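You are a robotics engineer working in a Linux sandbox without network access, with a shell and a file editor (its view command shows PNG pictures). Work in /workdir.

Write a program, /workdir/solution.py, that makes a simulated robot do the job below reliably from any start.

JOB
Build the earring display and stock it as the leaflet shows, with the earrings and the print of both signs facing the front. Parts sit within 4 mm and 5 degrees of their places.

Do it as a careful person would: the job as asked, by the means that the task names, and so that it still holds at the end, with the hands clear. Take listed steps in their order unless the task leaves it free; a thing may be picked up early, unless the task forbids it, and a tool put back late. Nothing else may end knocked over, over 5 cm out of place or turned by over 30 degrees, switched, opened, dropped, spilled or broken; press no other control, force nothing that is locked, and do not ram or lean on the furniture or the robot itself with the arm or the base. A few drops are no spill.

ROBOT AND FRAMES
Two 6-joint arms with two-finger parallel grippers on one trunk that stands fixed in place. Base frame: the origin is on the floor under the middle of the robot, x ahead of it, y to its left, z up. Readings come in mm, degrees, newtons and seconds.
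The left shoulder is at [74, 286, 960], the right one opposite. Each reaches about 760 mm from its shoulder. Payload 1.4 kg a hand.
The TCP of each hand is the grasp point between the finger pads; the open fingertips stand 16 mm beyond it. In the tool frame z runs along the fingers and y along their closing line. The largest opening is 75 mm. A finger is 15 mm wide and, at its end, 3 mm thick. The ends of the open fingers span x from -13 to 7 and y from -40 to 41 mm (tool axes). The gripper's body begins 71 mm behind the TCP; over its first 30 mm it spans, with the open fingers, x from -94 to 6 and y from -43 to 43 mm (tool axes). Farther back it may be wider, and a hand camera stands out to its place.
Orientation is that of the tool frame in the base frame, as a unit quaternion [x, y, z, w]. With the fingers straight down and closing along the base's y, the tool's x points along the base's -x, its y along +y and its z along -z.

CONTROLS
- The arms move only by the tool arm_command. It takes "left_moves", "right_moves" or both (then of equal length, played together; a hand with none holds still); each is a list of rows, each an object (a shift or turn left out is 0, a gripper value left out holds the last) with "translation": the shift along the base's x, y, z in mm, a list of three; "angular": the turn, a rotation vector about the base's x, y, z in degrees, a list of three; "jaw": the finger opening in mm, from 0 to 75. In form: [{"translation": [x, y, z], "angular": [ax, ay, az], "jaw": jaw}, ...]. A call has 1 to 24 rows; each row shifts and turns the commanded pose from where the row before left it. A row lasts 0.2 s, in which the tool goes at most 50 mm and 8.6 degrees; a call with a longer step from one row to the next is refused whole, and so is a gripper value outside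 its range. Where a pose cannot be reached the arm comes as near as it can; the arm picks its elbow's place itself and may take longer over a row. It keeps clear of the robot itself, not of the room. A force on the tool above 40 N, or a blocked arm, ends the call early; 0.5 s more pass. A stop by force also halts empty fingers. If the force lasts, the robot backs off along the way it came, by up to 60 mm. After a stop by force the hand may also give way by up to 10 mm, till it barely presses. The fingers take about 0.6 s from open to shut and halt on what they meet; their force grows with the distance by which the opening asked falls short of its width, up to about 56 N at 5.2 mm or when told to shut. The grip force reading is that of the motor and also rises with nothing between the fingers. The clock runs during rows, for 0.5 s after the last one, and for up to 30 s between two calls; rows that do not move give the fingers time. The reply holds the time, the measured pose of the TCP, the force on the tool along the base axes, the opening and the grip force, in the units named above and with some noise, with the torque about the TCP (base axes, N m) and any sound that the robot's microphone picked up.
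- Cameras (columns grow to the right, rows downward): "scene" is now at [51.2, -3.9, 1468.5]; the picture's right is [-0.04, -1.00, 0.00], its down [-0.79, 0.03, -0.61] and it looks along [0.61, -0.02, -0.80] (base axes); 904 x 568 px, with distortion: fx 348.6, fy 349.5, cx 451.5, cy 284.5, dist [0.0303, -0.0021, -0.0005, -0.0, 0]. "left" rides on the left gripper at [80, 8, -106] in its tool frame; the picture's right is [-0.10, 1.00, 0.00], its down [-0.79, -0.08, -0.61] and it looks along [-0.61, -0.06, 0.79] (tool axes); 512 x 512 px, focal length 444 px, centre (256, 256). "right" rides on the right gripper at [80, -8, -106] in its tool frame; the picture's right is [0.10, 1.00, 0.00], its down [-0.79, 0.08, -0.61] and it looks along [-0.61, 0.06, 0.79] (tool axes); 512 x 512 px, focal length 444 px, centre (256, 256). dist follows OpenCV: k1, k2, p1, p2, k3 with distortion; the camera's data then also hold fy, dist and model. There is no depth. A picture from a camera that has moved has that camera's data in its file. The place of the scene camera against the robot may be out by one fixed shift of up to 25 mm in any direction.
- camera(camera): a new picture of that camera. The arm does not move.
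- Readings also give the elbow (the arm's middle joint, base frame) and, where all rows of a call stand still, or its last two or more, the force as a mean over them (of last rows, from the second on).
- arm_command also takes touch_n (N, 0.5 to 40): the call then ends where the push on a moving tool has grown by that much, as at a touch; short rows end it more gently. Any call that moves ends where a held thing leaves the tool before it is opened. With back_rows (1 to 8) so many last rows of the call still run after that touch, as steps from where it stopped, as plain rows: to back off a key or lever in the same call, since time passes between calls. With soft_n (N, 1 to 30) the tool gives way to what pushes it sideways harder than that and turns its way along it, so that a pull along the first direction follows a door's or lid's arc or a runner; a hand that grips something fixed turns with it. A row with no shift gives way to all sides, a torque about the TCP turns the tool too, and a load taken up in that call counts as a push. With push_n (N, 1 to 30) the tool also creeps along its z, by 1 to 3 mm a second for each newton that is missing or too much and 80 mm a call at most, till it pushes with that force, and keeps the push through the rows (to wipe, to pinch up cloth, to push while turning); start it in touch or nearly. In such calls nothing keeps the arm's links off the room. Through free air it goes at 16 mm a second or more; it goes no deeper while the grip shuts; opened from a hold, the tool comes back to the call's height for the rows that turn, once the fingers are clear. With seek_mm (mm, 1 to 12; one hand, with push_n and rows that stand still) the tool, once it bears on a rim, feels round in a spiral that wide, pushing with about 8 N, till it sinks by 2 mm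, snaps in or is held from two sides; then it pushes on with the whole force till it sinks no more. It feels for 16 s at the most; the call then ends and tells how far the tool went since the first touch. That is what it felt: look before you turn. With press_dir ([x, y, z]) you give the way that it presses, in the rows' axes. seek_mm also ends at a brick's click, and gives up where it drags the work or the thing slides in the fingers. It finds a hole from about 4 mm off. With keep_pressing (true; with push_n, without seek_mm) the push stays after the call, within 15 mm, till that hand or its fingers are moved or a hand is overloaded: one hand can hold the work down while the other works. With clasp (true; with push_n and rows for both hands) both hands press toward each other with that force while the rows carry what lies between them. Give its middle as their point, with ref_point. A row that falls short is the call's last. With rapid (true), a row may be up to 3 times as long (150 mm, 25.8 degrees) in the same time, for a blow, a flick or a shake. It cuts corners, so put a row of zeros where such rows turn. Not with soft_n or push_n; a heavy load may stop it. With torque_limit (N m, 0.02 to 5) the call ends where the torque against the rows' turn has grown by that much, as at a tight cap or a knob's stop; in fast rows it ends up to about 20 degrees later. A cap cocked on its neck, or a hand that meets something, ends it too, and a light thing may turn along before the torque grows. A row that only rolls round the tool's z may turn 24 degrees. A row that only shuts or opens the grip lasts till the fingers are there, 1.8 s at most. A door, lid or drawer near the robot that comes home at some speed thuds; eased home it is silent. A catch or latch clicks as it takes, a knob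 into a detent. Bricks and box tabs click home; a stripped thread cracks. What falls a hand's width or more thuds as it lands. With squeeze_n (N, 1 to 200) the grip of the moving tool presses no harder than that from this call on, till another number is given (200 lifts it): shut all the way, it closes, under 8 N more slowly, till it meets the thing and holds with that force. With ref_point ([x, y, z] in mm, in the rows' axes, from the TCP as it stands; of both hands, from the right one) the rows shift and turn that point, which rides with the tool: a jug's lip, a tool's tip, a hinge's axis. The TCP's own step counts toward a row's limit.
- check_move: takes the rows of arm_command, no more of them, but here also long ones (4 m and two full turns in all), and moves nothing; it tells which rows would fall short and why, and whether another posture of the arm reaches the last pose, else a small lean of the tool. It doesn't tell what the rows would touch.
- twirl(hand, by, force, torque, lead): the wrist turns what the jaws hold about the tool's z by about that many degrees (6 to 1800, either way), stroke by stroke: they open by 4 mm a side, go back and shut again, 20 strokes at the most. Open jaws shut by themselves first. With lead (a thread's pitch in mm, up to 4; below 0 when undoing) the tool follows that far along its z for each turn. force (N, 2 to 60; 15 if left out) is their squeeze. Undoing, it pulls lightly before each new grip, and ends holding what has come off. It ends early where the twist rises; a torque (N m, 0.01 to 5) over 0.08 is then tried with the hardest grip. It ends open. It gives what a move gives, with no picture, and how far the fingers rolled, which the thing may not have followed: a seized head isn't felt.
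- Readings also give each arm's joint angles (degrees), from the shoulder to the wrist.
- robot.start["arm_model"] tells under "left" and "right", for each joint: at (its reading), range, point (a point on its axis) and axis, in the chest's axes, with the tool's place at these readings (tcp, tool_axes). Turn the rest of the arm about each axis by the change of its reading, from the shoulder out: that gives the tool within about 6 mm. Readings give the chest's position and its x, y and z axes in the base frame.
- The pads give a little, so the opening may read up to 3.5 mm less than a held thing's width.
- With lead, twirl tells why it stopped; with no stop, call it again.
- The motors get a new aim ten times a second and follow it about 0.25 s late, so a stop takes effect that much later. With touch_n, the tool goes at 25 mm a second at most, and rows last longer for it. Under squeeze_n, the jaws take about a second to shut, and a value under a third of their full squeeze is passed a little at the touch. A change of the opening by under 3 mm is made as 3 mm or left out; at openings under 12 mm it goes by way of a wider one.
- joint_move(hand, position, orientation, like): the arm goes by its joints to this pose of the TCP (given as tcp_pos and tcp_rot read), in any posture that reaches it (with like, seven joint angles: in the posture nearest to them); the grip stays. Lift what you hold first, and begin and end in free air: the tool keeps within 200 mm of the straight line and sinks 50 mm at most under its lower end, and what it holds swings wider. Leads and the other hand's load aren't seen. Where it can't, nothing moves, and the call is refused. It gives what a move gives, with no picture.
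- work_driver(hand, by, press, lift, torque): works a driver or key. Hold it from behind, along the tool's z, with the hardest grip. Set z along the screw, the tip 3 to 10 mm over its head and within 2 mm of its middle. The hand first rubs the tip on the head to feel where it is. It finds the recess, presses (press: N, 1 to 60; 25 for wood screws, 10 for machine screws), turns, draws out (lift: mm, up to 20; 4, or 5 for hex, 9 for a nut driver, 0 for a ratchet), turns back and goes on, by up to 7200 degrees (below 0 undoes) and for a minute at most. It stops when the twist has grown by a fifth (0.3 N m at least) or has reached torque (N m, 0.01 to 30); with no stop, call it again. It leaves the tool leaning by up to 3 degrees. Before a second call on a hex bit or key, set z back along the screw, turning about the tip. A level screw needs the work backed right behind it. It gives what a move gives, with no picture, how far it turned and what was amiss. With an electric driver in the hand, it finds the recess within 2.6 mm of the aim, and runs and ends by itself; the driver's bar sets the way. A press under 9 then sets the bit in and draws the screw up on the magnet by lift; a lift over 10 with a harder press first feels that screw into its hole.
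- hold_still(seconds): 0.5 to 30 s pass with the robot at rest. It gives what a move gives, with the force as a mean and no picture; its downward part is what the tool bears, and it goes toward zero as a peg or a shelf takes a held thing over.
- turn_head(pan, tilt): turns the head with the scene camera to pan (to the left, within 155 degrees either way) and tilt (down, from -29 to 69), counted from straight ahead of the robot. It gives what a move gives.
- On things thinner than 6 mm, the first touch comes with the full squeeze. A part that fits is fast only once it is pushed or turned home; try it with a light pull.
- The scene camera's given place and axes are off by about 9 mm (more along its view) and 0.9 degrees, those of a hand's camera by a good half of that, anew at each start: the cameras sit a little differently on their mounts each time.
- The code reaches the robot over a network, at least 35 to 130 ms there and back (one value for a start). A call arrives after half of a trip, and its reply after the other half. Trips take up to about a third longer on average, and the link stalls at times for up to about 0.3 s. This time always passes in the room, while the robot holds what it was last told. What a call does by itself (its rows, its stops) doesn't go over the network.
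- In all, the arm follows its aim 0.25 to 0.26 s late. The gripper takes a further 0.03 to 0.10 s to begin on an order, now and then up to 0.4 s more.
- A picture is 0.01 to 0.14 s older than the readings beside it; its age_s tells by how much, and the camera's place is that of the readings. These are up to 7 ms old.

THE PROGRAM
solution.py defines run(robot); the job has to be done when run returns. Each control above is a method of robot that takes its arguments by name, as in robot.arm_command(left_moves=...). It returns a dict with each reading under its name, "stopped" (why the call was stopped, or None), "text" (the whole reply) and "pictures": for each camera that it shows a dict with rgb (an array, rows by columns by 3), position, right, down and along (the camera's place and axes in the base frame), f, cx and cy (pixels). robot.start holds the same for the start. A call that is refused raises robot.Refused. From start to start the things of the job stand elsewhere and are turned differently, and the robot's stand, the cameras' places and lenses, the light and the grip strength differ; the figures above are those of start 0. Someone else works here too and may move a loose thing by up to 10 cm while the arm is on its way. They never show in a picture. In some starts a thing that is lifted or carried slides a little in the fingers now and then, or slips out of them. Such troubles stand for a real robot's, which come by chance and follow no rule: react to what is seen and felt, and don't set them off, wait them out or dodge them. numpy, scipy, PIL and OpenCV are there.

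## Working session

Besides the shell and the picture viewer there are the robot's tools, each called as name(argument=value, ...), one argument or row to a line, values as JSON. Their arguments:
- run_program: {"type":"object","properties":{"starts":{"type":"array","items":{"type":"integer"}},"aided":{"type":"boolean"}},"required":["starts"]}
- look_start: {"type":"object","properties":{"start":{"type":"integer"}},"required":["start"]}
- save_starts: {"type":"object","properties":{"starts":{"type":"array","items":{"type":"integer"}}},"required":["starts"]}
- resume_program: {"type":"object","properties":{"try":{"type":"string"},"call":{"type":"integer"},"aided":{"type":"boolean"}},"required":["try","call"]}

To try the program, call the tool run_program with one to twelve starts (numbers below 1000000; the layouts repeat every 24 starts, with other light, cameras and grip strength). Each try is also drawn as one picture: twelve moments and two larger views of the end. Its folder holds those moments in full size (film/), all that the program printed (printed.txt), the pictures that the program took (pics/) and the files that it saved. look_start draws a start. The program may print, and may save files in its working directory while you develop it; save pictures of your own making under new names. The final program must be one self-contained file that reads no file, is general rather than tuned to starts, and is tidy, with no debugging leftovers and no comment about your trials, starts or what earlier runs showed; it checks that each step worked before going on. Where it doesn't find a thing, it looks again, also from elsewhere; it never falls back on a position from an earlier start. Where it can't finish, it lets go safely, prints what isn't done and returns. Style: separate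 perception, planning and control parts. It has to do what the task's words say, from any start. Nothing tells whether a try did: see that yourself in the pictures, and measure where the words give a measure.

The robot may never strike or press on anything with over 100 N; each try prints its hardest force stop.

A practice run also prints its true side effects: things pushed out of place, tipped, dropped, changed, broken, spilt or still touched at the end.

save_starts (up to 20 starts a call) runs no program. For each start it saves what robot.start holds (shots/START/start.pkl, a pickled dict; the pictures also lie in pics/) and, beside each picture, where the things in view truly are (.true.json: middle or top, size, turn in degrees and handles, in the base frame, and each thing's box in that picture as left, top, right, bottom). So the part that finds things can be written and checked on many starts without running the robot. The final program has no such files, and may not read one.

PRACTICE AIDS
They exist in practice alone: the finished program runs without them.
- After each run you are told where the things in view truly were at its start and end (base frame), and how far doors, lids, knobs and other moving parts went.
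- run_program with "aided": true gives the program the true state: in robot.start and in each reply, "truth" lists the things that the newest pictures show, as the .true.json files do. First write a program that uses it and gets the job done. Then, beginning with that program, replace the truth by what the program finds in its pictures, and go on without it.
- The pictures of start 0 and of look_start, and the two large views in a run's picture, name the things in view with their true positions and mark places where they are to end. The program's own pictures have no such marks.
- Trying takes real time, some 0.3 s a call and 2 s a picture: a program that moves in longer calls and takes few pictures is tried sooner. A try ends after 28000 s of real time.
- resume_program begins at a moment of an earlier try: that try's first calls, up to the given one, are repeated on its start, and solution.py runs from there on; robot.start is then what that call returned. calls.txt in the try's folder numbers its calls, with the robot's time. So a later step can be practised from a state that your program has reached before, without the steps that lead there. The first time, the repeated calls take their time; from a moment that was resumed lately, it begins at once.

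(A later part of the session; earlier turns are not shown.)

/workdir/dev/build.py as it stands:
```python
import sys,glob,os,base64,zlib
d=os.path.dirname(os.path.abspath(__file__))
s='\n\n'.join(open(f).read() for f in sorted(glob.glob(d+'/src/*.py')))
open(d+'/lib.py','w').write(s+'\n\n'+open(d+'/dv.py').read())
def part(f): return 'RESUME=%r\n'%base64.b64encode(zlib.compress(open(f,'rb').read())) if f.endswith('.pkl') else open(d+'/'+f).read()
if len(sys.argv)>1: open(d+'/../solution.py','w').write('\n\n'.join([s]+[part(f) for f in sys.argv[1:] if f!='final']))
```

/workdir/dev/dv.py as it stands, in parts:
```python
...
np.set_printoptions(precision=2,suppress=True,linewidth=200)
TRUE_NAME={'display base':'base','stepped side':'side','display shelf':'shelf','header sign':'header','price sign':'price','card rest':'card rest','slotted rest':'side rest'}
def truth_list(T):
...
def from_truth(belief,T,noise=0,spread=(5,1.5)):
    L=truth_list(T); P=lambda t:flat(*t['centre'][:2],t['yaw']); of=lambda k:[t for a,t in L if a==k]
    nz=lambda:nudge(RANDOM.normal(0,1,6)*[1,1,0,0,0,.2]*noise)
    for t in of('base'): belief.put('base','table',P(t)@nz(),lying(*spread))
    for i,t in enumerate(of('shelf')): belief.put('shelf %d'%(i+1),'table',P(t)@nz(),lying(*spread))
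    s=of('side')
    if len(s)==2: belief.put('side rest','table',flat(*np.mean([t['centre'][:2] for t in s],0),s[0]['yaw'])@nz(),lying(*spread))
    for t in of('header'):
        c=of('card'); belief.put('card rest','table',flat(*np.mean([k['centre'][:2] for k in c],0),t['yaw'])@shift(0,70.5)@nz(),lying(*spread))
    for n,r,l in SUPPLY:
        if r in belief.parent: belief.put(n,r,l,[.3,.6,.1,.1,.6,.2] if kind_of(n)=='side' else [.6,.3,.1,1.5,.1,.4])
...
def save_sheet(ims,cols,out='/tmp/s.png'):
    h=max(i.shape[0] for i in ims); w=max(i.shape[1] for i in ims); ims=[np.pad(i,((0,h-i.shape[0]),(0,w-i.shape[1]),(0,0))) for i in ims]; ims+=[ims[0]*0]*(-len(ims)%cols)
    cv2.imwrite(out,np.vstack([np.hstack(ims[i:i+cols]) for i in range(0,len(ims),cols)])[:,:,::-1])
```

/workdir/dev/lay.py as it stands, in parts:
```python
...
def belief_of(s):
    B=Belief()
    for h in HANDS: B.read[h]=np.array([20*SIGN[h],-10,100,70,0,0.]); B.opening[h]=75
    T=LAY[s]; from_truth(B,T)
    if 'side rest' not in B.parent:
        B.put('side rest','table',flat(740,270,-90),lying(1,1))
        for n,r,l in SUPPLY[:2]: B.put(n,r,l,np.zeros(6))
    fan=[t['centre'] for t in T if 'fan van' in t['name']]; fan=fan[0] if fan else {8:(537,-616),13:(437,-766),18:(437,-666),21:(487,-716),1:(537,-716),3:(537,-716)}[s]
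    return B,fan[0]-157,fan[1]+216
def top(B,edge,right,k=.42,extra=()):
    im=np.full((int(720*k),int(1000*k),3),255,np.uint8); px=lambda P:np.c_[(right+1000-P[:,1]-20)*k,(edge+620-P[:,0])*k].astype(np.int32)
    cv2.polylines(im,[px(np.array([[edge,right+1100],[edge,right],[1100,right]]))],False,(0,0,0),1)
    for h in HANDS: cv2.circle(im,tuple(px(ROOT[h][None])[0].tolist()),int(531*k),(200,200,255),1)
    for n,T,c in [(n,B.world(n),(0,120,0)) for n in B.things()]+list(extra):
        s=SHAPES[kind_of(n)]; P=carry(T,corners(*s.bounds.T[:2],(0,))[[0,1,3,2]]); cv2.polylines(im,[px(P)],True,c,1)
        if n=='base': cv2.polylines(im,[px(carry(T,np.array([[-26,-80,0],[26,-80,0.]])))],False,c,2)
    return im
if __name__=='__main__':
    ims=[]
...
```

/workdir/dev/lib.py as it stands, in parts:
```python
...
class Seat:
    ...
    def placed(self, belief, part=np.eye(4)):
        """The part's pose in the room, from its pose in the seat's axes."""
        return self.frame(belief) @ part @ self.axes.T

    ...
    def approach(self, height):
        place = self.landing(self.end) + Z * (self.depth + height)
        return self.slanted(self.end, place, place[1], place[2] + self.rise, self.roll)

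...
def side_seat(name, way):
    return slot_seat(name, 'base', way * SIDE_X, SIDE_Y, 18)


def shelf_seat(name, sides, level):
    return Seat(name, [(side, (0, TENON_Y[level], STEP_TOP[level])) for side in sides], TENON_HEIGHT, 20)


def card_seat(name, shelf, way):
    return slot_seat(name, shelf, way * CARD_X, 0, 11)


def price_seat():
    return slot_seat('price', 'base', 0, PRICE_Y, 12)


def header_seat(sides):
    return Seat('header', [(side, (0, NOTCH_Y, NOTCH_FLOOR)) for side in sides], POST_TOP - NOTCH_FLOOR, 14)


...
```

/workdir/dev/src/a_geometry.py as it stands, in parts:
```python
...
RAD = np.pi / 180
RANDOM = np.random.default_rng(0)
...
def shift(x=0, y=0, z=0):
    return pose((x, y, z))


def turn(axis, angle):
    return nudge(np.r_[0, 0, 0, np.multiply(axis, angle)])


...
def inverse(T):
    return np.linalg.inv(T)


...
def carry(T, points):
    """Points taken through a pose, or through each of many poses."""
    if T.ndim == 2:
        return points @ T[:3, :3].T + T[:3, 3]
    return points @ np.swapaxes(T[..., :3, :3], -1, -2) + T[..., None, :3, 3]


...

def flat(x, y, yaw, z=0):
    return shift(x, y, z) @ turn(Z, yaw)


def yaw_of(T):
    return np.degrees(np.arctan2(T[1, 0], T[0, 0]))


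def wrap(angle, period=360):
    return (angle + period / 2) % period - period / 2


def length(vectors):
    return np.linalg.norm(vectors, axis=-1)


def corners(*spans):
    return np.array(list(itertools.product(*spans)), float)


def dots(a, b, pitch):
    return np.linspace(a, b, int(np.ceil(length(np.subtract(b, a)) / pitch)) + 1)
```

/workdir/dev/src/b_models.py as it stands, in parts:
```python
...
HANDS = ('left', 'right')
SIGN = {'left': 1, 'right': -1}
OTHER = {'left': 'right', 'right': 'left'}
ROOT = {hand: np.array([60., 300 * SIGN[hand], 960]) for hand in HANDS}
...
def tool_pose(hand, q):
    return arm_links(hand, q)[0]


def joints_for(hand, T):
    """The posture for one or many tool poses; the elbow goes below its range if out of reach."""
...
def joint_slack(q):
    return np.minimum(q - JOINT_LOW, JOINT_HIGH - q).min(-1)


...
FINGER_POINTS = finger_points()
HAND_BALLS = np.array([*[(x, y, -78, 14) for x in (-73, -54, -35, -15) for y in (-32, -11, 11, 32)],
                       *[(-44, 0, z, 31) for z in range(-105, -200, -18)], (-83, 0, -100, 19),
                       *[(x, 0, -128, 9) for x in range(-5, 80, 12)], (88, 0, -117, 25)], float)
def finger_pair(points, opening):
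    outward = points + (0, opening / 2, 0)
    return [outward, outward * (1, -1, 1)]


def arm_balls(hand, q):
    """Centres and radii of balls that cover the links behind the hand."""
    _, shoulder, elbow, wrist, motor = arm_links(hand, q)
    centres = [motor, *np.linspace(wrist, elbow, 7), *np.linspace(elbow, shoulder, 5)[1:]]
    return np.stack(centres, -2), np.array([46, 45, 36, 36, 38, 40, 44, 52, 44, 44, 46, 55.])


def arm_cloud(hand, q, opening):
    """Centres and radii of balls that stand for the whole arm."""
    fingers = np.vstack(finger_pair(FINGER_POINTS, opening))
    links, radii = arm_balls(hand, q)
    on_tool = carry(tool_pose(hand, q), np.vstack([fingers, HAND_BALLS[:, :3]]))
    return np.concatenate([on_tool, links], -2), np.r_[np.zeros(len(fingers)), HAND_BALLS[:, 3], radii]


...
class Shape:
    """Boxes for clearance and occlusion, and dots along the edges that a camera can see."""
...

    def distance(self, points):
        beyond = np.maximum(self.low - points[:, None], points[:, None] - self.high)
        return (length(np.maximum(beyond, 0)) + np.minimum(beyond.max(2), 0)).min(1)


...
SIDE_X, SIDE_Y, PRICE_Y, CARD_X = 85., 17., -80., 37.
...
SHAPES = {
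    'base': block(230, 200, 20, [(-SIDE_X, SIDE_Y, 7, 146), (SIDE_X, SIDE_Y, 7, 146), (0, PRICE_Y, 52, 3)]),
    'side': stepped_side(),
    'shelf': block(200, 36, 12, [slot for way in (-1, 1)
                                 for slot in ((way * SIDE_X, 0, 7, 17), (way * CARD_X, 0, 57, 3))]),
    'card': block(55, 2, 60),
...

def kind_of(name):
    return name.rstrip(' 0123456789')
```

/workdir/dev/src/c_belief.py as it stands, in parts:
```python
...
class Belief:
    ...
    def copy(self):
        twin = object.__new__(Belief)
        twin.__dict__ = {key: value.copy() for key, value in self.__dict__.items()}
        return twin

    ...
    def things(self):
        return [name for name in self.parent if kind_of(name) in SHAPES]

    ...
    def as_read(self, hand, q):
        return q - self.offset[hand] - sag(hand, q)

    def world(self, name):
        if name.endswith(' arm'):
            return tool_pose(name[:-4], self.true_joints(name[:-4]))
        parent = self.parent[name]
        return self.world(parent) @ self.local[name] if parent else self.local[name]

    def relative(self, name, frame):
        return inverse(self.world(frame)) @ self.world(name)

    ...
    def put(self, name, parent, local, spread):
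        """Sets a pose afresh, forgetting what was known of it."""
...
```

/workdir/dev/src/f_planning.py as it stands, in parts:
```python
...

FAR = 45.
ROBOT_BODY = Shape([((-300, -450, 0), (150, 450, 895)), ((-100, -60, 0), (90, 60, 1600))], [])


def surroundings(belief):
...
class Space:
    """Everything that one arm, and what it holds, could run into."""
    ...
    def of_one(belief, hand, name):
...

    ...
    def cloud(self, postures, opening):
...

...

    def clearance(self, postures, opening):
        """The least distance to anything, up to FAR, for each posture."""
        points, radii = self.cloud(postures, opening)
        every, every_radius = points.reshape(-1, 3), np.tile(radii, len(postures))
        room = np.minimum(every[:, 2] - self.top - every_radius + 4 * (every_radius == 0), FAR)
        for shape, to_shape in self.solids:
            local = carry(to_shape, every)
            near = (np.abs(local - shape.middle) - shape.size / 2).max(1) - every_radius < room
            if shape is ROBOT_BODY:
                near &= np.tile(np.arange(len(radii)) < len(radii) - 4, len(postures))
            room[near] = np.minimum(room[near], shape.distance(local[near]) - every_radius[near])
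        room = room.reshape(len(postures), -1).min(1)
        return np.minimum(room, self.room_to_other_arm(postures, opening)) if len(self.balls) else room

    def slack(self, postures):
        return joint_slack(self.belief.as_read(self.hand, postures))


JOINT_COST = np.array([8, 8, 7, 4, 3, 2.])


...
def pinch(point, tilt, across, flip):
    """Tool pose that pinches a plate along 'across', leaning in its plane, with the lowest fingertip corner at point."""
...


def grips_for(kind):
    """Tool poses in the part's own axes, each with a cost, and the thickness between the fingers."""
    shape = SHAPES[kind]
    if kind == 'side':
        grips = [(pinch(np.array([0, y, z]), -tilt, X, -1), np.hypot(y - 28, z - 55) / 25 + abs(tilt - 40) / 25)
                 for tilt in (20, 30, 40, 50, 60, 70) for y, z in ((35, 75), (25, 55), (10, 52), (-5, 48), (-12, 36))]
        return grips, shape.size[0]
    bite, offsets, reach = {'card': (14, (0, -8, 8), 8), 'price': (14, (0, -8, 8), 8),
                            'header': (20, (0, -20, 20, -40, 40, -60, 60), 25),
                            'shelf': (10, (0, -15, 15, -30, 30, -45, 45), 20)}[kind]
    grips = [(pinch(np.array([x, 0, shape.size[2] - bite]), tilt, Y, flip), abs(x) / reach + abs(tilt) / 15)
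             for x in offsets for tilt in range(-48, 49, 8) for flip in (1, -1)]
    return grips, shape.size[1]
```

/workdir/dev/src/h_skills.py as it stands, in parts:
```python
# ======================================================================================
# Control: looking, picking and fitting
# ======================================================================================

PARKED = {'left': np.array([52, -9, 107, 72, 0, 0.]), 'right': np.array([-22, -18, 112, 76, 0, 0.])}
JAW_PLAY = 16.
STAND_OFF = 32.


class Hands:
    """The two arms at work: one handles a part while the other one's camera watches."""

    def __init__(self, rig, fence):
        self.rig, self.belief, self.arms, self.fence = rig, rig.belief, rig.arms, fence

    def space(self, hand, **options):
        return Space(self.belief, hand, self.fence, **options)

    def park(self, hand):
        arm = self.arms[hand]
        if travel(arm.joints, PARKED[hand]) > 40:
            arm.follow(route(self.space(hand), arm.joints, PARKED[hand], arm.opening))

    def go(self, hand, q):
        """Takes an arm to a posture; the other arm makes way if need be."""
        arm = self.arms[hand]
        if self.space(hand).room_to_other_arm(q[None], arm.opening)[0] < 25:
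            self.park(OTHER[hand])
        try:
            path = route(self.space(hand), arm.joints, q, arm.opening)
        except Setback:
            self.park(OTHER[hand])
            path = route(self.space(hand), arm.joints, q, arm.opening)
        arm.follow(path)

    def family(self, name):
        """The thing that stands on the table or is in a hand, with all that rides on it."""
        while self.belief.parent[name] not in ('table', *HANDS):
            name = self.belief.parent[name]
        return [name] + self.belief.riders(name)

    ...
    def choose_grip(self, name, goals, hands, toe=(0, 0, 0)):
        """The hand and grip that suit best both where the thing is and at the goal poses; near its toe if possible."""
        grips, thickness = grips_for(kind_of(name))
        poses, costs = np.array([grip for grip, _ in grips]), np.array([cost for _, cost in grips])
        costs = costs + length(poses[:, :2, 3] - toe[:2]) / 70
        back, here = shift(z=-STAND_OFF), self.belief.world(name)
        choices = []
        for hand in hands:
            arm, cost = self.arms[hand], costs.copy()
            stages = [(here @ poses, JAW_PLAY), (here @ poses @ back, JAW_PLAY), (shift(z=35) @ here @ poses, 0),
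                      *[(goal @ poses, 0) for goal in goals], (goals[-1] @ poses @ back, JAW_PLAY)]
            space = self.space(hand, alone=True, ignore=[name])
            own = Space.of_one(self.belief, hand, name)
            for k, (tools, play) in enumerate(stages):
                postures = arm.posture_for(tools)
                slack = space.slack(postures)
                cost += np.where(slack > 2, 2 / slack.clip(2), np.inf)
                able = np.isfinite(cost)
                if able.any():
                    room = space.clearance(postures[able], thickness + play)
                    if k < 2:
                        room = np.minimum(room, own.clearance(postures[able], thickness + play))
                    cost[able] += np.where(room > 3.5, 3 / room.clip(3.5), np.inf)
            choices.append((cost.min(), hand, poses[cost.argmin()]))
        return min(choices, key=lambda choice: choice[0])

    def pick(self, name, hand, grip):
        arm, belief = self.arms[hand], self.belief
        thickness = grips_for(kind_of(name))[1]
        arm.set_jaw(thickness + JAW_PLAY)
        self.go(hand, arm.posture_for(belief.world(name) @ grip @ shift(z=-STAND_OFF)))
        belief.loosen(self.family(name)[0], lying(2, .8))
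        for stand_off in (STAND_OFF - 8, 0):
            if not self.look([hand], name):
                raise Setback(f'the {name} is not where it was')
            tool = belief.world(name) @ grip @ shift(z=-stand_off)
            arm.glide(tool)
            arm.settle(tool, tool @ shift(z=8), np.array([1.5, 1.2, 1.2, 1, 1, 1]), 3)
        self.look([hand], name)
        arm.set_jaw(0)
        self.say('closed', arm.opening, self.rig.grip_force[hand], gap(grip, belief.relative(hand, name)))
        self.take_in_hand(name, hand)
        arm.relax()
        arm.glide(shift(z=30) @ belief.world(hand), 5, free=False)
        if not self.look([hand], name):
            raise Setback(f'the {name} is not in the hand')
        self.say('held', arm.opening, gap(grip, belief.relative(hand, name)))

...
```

View /tmp/s.png

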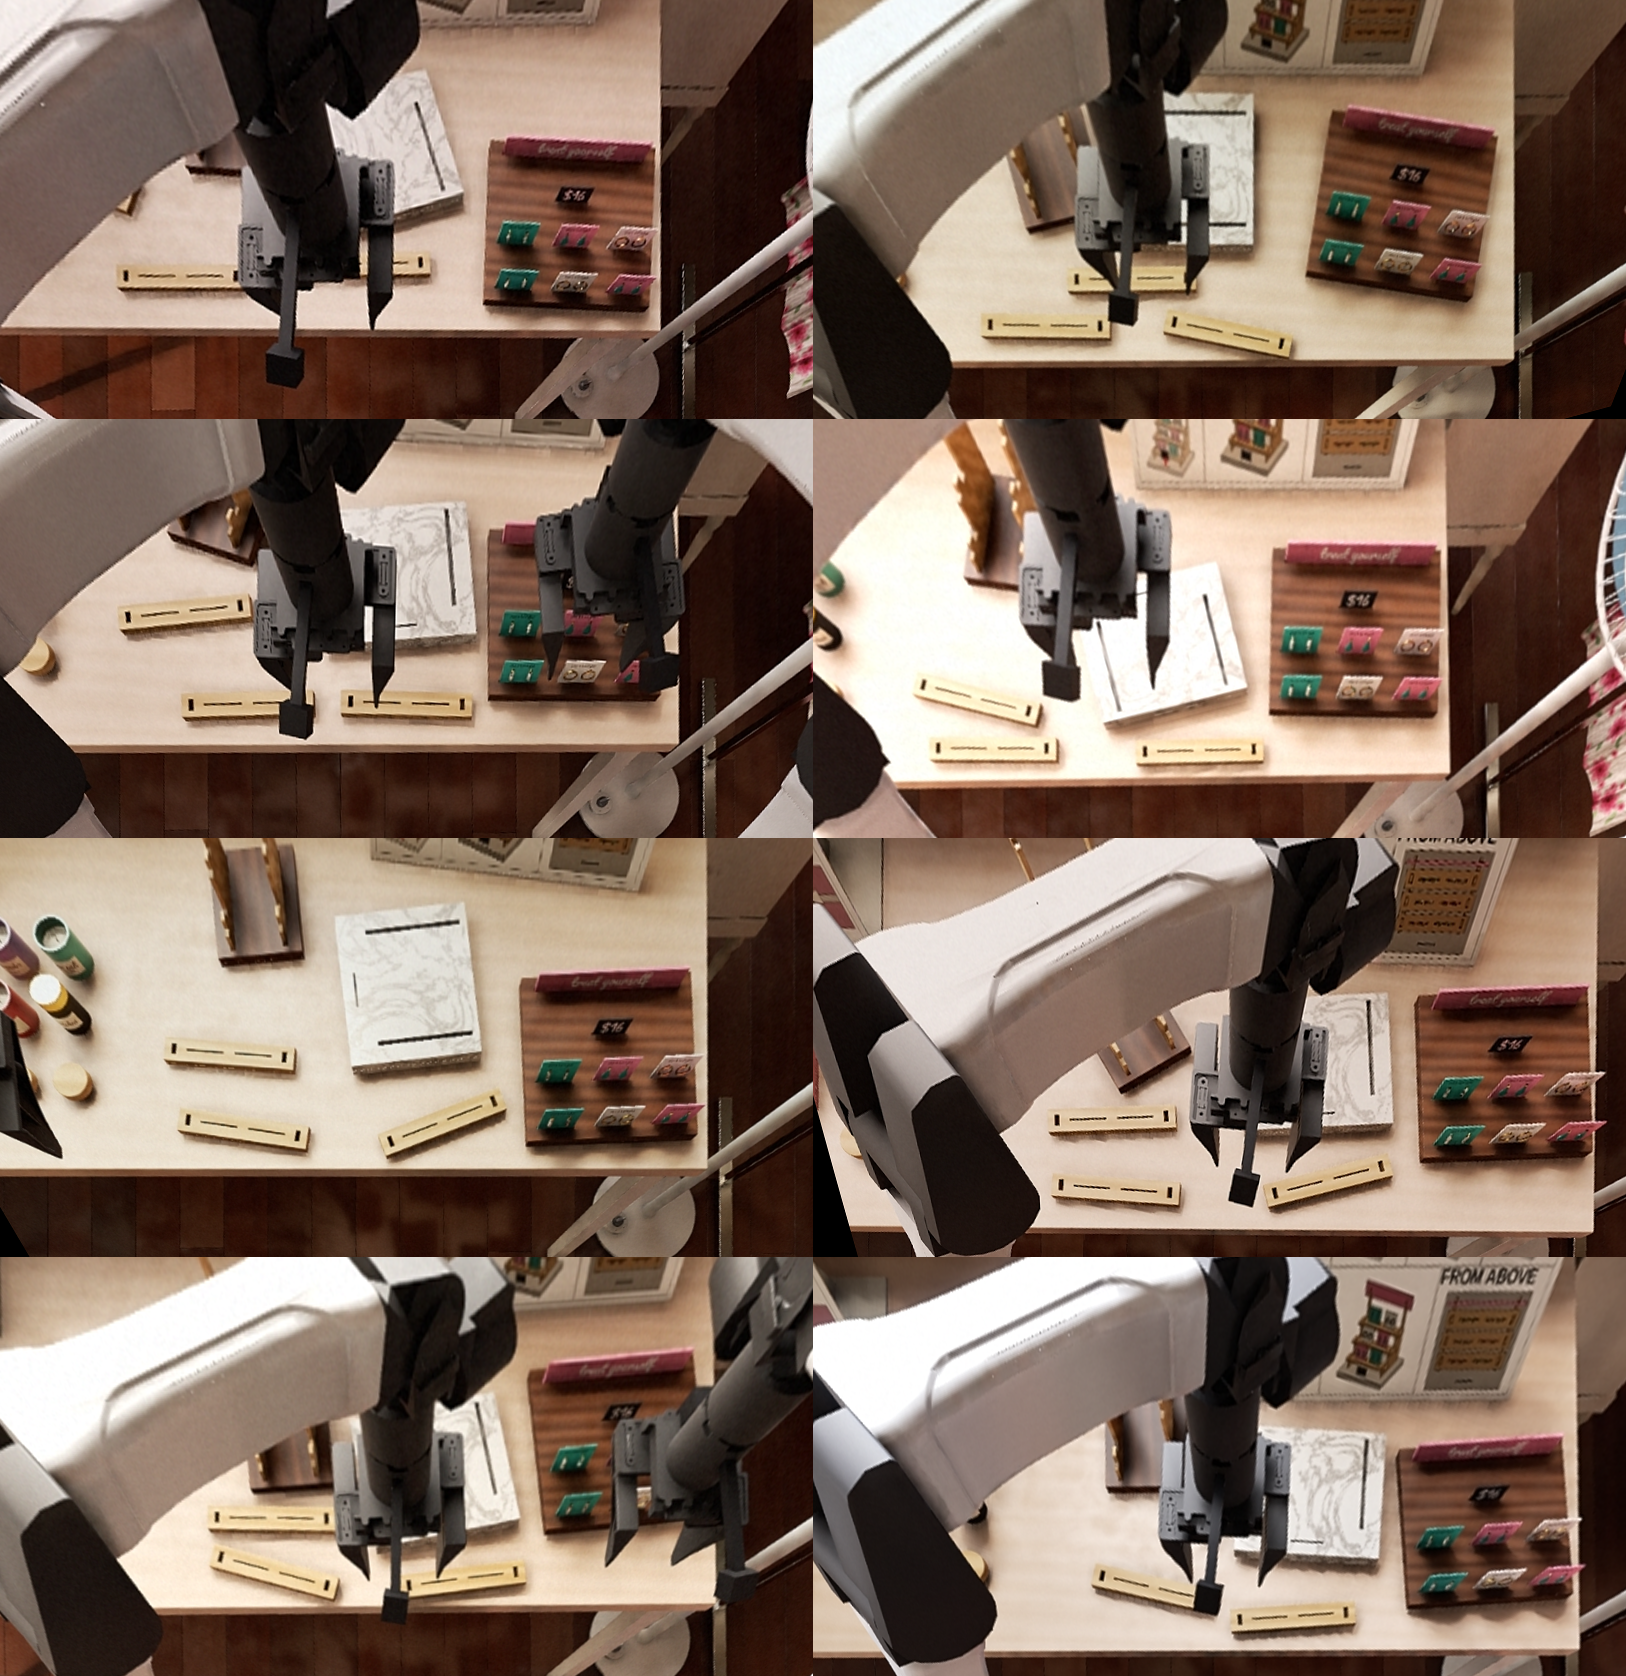

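```bash
cd /workdir/dev; python3 - <<'EOF'
def sub(p,a,b,n=1):
    s=open(p).read(); assert a in s,(p,a); open(p,'w').write(s.replace(a,b) if n==0 else s.replace(a,b,n))
p='src/a_geometry.py'
sub(p,'''def flat(x, y, yaw, z=0):
    return shift(x, y, z) @ turn(Z, yaw)


def yaw_of(T):
    return np.degrees(np.arctan2(T[1, 0], T[0, 0]))
''','''def flat(spots, z=0):
    """The pose of a thing that lies flat, for one or many spots (x, y, yaw)."""
    x, y, yaw = np.moveaxis(np.asarray(spots, float), -1, 0)
    T = np.tile(shift(z=z), x.shape + (1, 1))
    cos, sin = np.cos(yaw * RAD), np.sin(yaw * RAD)
    T[..., 0, 0], T[..., 0, 1], T[..., 0, 3], T[..., 1, 0], T[..., 1, 1], T[..., 1, 3] = cos, -sin, x, sin, cos, y
    return T


def spot_of(T):
    return np.array([T[0, 3], T[1, 3], np.degrees(np.arctan2(T[1, 0], T[0, 0]))])
''')
sub(p,'''def corners(*spans):''','''def grid(*spans):''')
import glob,re
for f in glob.glob('src/*.py')+['lay.py']:
    s=open(f).read(); open(f,'w').write(re.sub(r'\bcorners\(','grid(',s))
p='src/b_models.py'
sub(p,'''def arm_cloud(hand, q, opening):
    """Centres and radii of balls that stand for the whole arm."""
    fingers = np.vstack(finger_pair(FINGER_POINTS, opening))
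    links, radii = arm_balls(hand, q)
    on_tool = carry(tool_pose(hand, q), np.vstack([fingers, HAND_BALLS[:, :3]]))
    return np.concatenate([on_tool, links], -2), np.r_[np.zeros(len(fingers)), HAND_BALLS[:, 3], radii]
''','''def hand_cloud(tool, opening):
    """Centres and radii of balls that stand for the hand."""
    fingers = np.vstack(finger_pair(FINGER_POINTS, opening))
    return carry(tool, np.vstack([fingers, HAND_BALLS[:, :3]])), np.r_[np.zeros(len(fingers)), HAND_BALLS[:, 3]]


def arm_cloud(hand, q, opening):
    (points, radii), (links, link_radii) = hand_cloud(tool_pose(hand, q), opening), arm_balls(hand, q)
    return np.concatenate([points, links], -2), np.r_[radii, link_radii]
''')
sub(p,'''    def distance(self, points):
        beyond''','''    def footprint(self, pitch):
        ring = grid(*self.bounds.T[:2], (0,))[[0, 1, 3, 2, 0]]
        return np.vstack([dots(a, b, pitch)[1:] for a, b in zip(ring, ring[1:])])

    def plan_distance(self, points):
        beyond = np.abs(points - self.middle)[..., :2] - self.size[:2] / 2
        return length(np.maximum(beyond, 0)) + np.minimum(beyond.max(-1), 0)

    def distance(self, points):
        beyond''')
sub(p,'''def kind_of(name):
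    return name.rstrip(' 0123456789')''','''def kind_of(name):
    return name.rstrip(' 0123456789')


def shape_of(name):
    return SHAPES[kind_of(name)]''')
for f in glob.glob('src/*.py'):
    s=open(f).read(); t=re.sub(r'SHAPES\[kind_of\((\w+)\)\]',r'shape_of(\1)',s)
    t=t.replace('def shape_of(name):\n    return shape_of(name)','def shape_of(name):\n    return SHAPES[kind_of(name)]'); open(f,'w').write(t)
p='src/c_belief.py'
sub(p,'''    def relative(self, name, frame):''','''    def spot(self, name):
        return spot_of(self.world(name))

    def on_table(self, spots):
        return flat(spots, self.local['table'][2, 3])

    def relative(self, name, frame):''')
p='src/f_planning.py'
sub(p,'''    def clearance(self, postures, opening):
        """The least distance to anything, up to FAR, for each posture."""
        points, radii = self.cloud(postures, opening)
        every, every_radius = points.reshape(-1, 3), np.tile(radii, len(postures))
''','''    def room(self, points, radii):
        """The least distance to the table and the solids, up to FAR, for each of many clouds of balls."""
        every, every_radius = points.reshape(-1, 3), np.tile(radii, len(points))
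''')
sub(p,'''np.tile(np.arange(len(radii)) < len(radii) - 4, len(postures))''','''np.tile(np.arange(len(radii)) < len(radii) - 4, len(points))''')
sub(p,'''        room = room.reshape(len(postures), -1).min(1)
        return''','''        return room.reshape(len(points), -1).min(1)

    def clearance(self, postures, opening):
        room = self.room(*self.cloud(postures, opening))
        return''')
sub(p,'''    def slack(self, postures):
        return joint_slack(self.belief.as_read(self.hand, postures))
''','''    def slack(self, postures):
        return joint_slack(self.belief.as_read(self.hand, postures))

    def reach(self, tools):
        return self.slack(joints_for(self.hand, tools))
''')
sub(p,"for tilt in range(-48, 49, 8) for flip in (1, -1)]","for tilt in range(-56, 57, 8) for flip in (1, -1)]")
sub('dv.py',"P=lambda t:flat(*t['centre'][:2],t['yaw'])","P=lambda t:flat((*t['centre'][:2],t['yaw']))")
sub('dv.py',"flat(*np.mean([t['centre'][:2] for t in s],0),s[0]['yaw'])","flat((*np.mean([t['centre'][:2] for t in s],0),s[0]['yaw']))")
sub('dv.py',"flat(*np.mean([k['centre'][:2] for k in c],0),t['yaw'])","flat((*np.mean([k['centre'][:2] for k in c],0),t['yaw']))")
sub('lay.py',"flat(740,270,-90)","flat((740,270,-90))")
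open('src/f_workplace.py','w').write('''# ======================================================================================
# Planning: bringing the work within reach
# ======================================================================================
# The base, and the signs at the back of the card rest, may come beyond the reach of an upright hand.

FACING = -90.
GYRATION = 130.
STRIDE = np.array([1, 1, GYRATION * RAD])
SIGN_REACH = 500.
RIM_FROM, RIM_TO, RIM_BITE = SIDE_X + 3.5, 115., 8.


def apart(name, spots, other, other_spot):
    """Distance, seen from above, between a thing at many spots and another thing."""
    there, back = inverse(flat(other_spot)) @ flat(spots), inverse(flat(spots)) @ flat(other_spot)
    return np.minimum(shape_of(other).plan_distance(carry(there, shape_of(name).footprint(120))).min(-1),
                      shape_of(name).plan_distance(carry(back, shape_of(other).footprint(120))).min(-1))


def overhang(bench, name, spots):
    return bench.beyond_front(carry(flat(spots), shape_of(name).footprint(300))).max(-1)


def nearer_hand(belief, name):
    return min(HANDS, key=lambda hand: length(belief.world(name)[:3, 3] - ROOT[hand]))


def drawn_near(belief):
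    """The spot to which the card rest has to be drawn for the header to be within reach."""
    rest, header = belief.world('card rest'), belief.world('header')
    root = ROOT[nearer_hand(belief, 'card rest')]
    pulls = np.arange(0, 150, 5)
    reached = length((header[:3, 3] - np.outer(pulls, rest[:3, 1]) - root)[:, :2]) < SIGN_REACH
    return spot_of(rest @ shift(y=-pulls[reached.argmax() if reached.any() else -1]))


def choose_workplace(belief, bench, seats):
    """The spot for the base at which every seat is well within the reach of the hand that fetches its part."""
    rest, near = belief.spot('card rest'), drawn_near(belief)
    spots = grid(np.arange(370, 521, 15), np.arange(-160, 161, 15), FACING + np.arange(-18, 19, 3))
    gaps = np.min([apart('base', spots, 'card rest', rest), apart('base', spots, 'card rest', near),
                   apart('base', spots, 'side rest', belief.spot('side rest')) - 25], axis=0)
    cost = (np.maximum(overhang(bench, 'base', spots) + 8, 0) / 14) ** 1.5 + (np.maximum(30 - gaps, 0) / 6) ** 2 + gaps / 100
    spots, cost = spots[cost.argsort()[:500]], np.sort(cost)[:500]
    plan, stocker = belief.copy(), nearer_hand(belief, 'card rest')
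    plan.local['base'], plan.local['card rest'] = flat(spots[0]), flat(near)
    for seat in seats:
        hand = stocker if plan.parent[seat.name] == 'card rest' else OTHER[stocker]
        grips, costs, opening = fitting_grips(plan, hand, seat)
        goals = inverse(plan.world('base')) @ np.array([seat.placed(plan, part) for part in (seat.approach(25), np.eye(4))])
        tools = plan.on_table(spots)[:, None, None] @ (goals[:, None] @ grips)
        slack = Space(plan, hand, ROBOT_BODY, alone=True).reach(tools).min(1)
        cost = cost + (costs / 3 + 40 / slack.clip(2) + (2 - slack).clip(0)).min(1, initial=99)
        plan.put(seat.name, seat.parent, inverse(plan.world(seat.parent)) @ seat.placed(plan), np.zeros(6))
    return spots[cost.argmin()]


def fitting_grips(belief, hand, seat):
    """The grips that leave the hand room both where the part comes and at its seat."""
    grips, costs, thickness = grips_for(seat.kind)
    here, opening = belief.world(seat.name), thickness + JAW_PLAY
    loose = [name for name in belief.things() if kind_of(name) == 'shelf' and belief.parent[name] == 'table']
    space = Space(belief, hand, ROBOT_BODY, ignore=[seat.name] + loose, alone=True)
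    able = np.ones(len(grips), bool)
    for part in (here, seat.placed(belief)):
        able &= space.room(*hand_cloud(part @ grips, opening)) > 5
    able &= Space.of_one(belief, hand, seat.name).room(*hand_cloud(here @ grips, opening)) > 3.5
    if seat.kind != 'shelf':
        able &= space.reach(here @ grips) > 8
    return grips[able], costs[able], opening


def slide_path(belief, bench, goal):
    """Spots that take the base to its goal, clear of the rests and of as many shelves as may be, turning near the robot."""
    start = belief.spot('base')
    others = [name for name in belief.things() if belief.parent[name] == 'table' and name != 'base']
    swing = wrap(goal[2] - start[2])
    best = None
    for swing in [swing] + [swing - 360 * np.sign(swing)] * int(abs(swing) > 150):
        end = np.r_[goal[:2], start[2] + swing]
        vias, scatter = np.linspace(start, end, 4)[1:3], np.array([50, 50, 10 + abs(swing) / 3])
        for _ in range(6):
            trials = vias + np.r_[np.zeros((1, 2, 3)), RANDOM.normal(0, 1, (120, 2, 3)) * scatter]
            keys = [np.tile(start, (len(trials), 1)), trials[:, 0], trials[:, 1], np.tile(end, (len(trials), 1))]
            paths = np.concatenate([np.linspace(a, b, 12, axis=1)[:, 1:] for a, b in zip(keys, keys[1:])], 1)
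            steps = np.diff(paths, axis=1, prepend=keys[0][:, None]) * STRIDE
            bother = 1 + ((overhang(bench, 'base', paths) - 30).clip(0) / 15) ** 2
            cost = (np.abs(steps[..., 2]) * (paths[..., 0] - 490).clip(0) / 40).sum(1)
            for name in others:
                room = apart('base', paths, name, belief.spot(name))
                if kind_of(name) == 'shelf':
                    cost += 12 * (15 - room.min(1)).clip(0, 20)
                else:
                    bother += ((20 - room).clip(0) / 6) ** 2
            cost += (length(steps) * bother).sum(1)
            vias, scatter = trials[cost.argmin()], scatter * .6
        if best is None or cost.min() < best[0]:
            best = cost.min(), [start, *vias, end]
    keys = [key * STRIDE for key in best[1]]
    return np.vstack([keys[0]] + [dots(a, b, 8)[1:] for a, b in zip(keys, keys[1:])]) / STRIDE


def in_the_way(belief, name, spots, path):
    """How much nearer than it should a shelf lies to the base's path, and to its goal."""
    along = np.min([apart(name, spots, 'base', spot) for spot in path[::-3]], axis=0)
    return np.maximum(10 - along, 22 - apart(name, spots, 'base', path[-1]))


def parking_spots(belief, bench, name, path, hand):
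    """Spots on the bare table where a shelf is out of the base's way and easy to pick up again, the best first."""
    spots = grid(np.arange(300, 621, 10), np.arange(-100, 560, 15) * SIGN[hand], FACING + np.array([0, -15, 15, -30, 30, 70, 90, 110]))
    room = bench.room(carry(flat(spots), shape_of(name).footprint(25))).min(-1)
    spots, room = spots[room > 0], room[room > 0]
    room = np.minimum(room + 10, 8 - in_the_way(belief, name, spots, path))
    for other in belief.things():
        if belief.parent[other] == 'table' and other not in (name, 'base'):
            room = np.minimum(room, apart(name, spots, other, belief.spot(other)) - 6)
    turned = np.abs(wrap(spots[:, 2] - belief.spot(name)[2], 180))
    cost = 30 / room.clip(1, 30) + turned / 60 + ((length(spots[:, :2] - ROOT[hand][:2]) - 400).clip(0) / 60) ** 2
    return spots[room > 8][cost[room > 8].argsort()]


def rim_grips():
    """Tool poses, in the base's axes, with one finger in a long slot and the other one outside."""
    grips = np.array([pinch(np.array([way * (RIM_FROM + RIM_TO) / 2, SIDE_Y + along, 20 - RIM_BITE]), tilt, X, flip)
                      for way in (-1, 1) for along in (-52, -26, 0, 26, 52) for tilt in range(-45, 46, 9) for flip in (1, -1)])
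    points, radii = hand_cloud(grips, RIM_TO - RIM_FROM)
    sunk = (points[..., 2] - radii < 23) & (np.abs(points[..., 0]) - radii < RIM_TO - 5)
    in_slot = (np.abs(points[..., 1] - SIDE_Y) < 66) & (np.abs(points[..., 0]) - radii > RIM_FROM - 6.2)
    return grips[(in_slot | ~sunk).all(1) & ((points[..., 2] - radii).min(1) > 8)]


def choose_rim_grip(belief, fence, path):
    """The hand and grip that can take the base farthest along its path, and how many spots far."""
    grips, choices = rim_grips(), []
    for hand in HANDS:
        space = Space(belief, hand, fence, ignore=['base'], alone=True)
        tools = belief.on_table(path)[:, None] @ grips
        postures = joints_for(hand, tools)
        slack = np.minimum.accumulate(np.minimum(space.slack(postures), space.reach(shift(z=35) @ tools)), axis=0)
        counts = (slack > 12).sum(0)
        comfort = np.minimum(slack[counts - 1, np.arange(len(grips))], 25) / 8
        for k in np.argsort(-counts - comfort)[:30]:
            if counts[k] > 1:
                free = np.minimum.accumulate(space.clearance(postures[:counts[k]:2, k], 40)) > 7
                count = min(counts[k], 2 * free.sum())
                choices.append((count + comfort[k], hand, grips[k], count))
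    return max(choices, key=lambda choice: choice[0], default=(0, None, None, 0))[1:]
''')
p='src/f_planning.py'
s=open(p).read(); a=s.index('def grips_for(kind):')
s=s[:a]+'''def grips_for(kind):
    """Tool poses in the part's own axes, their costs, and the thickness between the fingers."""
    shape = SHAPES[kind]
    if kind == 'side':
        thickness = shape.size[0]
        grips = [(pinch(np.array([0, y, z]), -tilt, X, -1), np.hypot(y - 28, z - 55) / 25 + abs(tilt - 40) / 25)
                 for tilt in (20, 30, 40, 50, 60, 70) for y, z in ((35, 75), (25, 55), (10, 52), (-5, 48), (-12, 36))]
    else:
        thickness = shape.size[1]
        bite, offsets, reach = {'card': (14, (0, -8, 8), 8), 'price': (14, (0, -8, 8), 8),
                                'header': (20, (0, -20, 20, -40, 40, -60, 60), 25),
                                'shelf': (10, (0, -15, 15, -30, 30, -45, 45), 20)}[kind]
        grips = [(pinch(np.array([x, 0, shape.size[2] - bite]), tilt, Y, flip), abs(x) / reach + abs(tilt) / 15)
                 for x in offsets for tilt in range(-56, 57, 8) for flip in (1, -1)]
    return np.array([grip for grip, _ in grips]), np.array([cost for _, cost in grips]), thickness
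'''
s=s.replace('FAR = 45.\n','FAR = 45.\nJAW_PLAY = 16.\nSTAND_OFF = 32.\n')
open(p,'w').write(s)
p='src/h_skills.py'
sub(p,'JAW_PLAY = 16.\nSTAND_OFF = 32.\n','')
sub(p,'''        grips, thickness = grips_for(kind_of(name))
        poses, costs = np.array([grip for grip, _ in grips]), np.array([cost for _, cost in grips])
''','''        poses, costs, thickness = grips_for(kind_of(name))
''')
sub(p,"grips_for(kind_of(name))[1]","grips_for(kind_of(name))[2]",0)
EOF
cat > w1.py <<'EOF'
from lay import *
class FakeBench:
    def __init__(s,e,r): s.e,s.r=e,r
    def beyond_front(s,P): return s.e-P[...,0]
    def room(s,P): return np.minimum(np.minimum(P[...,0]-s.e,s.e+440-P[...,0]),np.minimum(P[...,1]-s.r,s.r+960-P[...,1]))
def all_seats():
    sides=['side 1','side 2']
    return [side_seat('side 2',1),side_seat('side 1',-1)]+[shelf_seat('shelf %d'%(k+1),sides,k) for k in range(3)]+[card_seat(c,'shelf %d'%k,w) for c,k,w in (('card 1',3,-1),('card 2',3,1),('card 6',2,-1),('card 3',2,1),('card 4',1,1),('card 5',1,-1))]+[price_seat(),header_seat(sides)]
if __name__=='__main__':
    ims=[]; out={}
    for s in [int(a) for a in sys.argv[1:]] or range(24):
        B,e,r=belief_of(s); bench=FakeBench(e,r); B0=B.copy(); t=time.time(); goal=choose_workplace(B,bench,all_seats()); t1=time.time(); path=slide_path(B,bench,goal); t2=time.time(); extra=[('base',flat(p),(255,200,150)) for p in path[::-6]]+[('base',flat(goal),(255,0,0)),('card rest',flat(drawn_near(B)),(200,0,200))]; msg=''
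        for n in ('shelf 1','shelf 2','shelf 3'):
            if in_the_way(B,n,B.spot(n),path)>0:
                sp=parking_spots(B,bench,n,path,'left'); msg+=' park%d'%len(sp)
                if len(sp): B.local[n]=flat(sp[0]); extra.append((n,flat(sp[0]),(0,0,255)))
        fence=Shape([((e+460,-2000,0),(2000,2000,2000)),((290,-2000,0),(2000,r-80,1300)),((330,r+975,0),(2000,2000,830))],[]); P=path; t3=time.time()
        while len(P)>1:
            h,g,c=choose_rim_grip(B,fence,P); msg+=' %s%d'%(h and h[0],c)
            if c<2: msg+=' STUCK'; break
            P=P[c-1:]; B.local['base']=flat(P[0])
        print(s,goal,'over %d pull %d'%(overhang(bench,'base',goal),length(drawn_near(B)[:2]-B.spot('card rest')[:2])),len(path),msg,'t %.1f %.1f %.1f %.1f'%(t1-t,t2-t1,t3-t2,time.time()-t3))
        out[s]=B.__dict__; im=top(B0,e,r,extra=extra); cv2.putText(im,str(s),(5,20),0,.6,(255,0,0),2); ims.append(im)
    save_sheet(ims,4); pickle.dump(out,open('placed.pkl','wb'))
EOF
python3 build.py; python3 w1.py
```

```text
0 [475. -70. -87.] over 10 pull 74 25  park162 l25 t 1.9 0.3 0.1 0.1
1 [445. -40. -90.] over 35 pull 119 33  park4 r33 t 2.0 0.3 0.2 0.1
2 [445.  35. -93.] over 40 pull 80 71  park109 l33 l39 t 1.9 0.5 0.3 0.5
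3 [ 445.  -40. -102.] over 56 pull 80 80  park111 park69 l36 l36 l10 t 1.9 0.5 0.6 0.6
4 [385. -70. -84.] over 56 pull 109 25  park188 l25 t 1.9 0.3 0.2 0.2
5 [430.  35. -93.] over 5 pull 105 47  park565 park331 park91 l47 t 2.0 0.3 0.9 0.3
6 [415. -55. -99.] over 31 pull 100 24  park188 l24 t 2.1 0.3 0.2 0.2
7 [400. -55. -93.] over 35 pull 94 47  park434 park57 r47 t 2.0 0.3 0.5 0.4
8 [445.  50. -96.] over 46 pull 115 25  park482 park103 l25 t 2.0 0.3 0.3 0.1
9 [445.  35. -96.] over 46 pull 105 24  park142 l24 t 1.9 0.2 0.1 0.1
10 [415.  80. -90.] over 15 pull 94 19  park180 l19 t 1.7 0.2 0.2 0.2
11 [430. -55. -87.] over 5 pull 115 24  park173 l24 t 1.6 0.2 0.1 0.1
12 [400.  80. -90.] over 30 pull 94 54  park400 l23 l32 t 1.7 0.4 0.3 0.5
13 [385.   5. -90.] over -5 pull 29 21  park314 park488 park54 l21 t 1.6 0.2 0.4 0.2
14 [ 445.    5. -102.] over 6 pull 135 22  park190 l22 t 1.8 0.2 0.2 0.1
15 [400. -40. -99.] over -3 pull 55 21  park398 park260 l21 t 1.7 0.2 0.3 0.1
16 [430.  50. -96.] over 11 pull 120 60  park190 l38 l23 t 1.6 0.4 0.3 0.4
17 [460. -10. -90.] over 20 pull 80 42  park147 l42 t 1.5 0.2 0.2 0.1
18 [400. -10. -96.] over -8 pull 65 22  park150 l22 t 1.6 0.2 0.2 0.2
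19 [400. -40. -96.] over -8 pull 45 19  park312 l19 t 1.5 0.2 0.1 0.2
20 [ 370. -115.  -90.] over 10 pull 65 21  park154 l21 t 1.5 0.2 0.1 0.2
21 [385. -55. -90.] over 45 pull 104 20  park302 l20 t 1.6 0.2 0.1 0.2
22 [ 370. -115.  -87.] over 15 pull 25 21  park634 l21 t 1.5 0.2 0.1 0.2
23 [415.  50. -90.] over 15 pull 94 45  park108 l45 t 1.5 0.2 0.2 0.3
```

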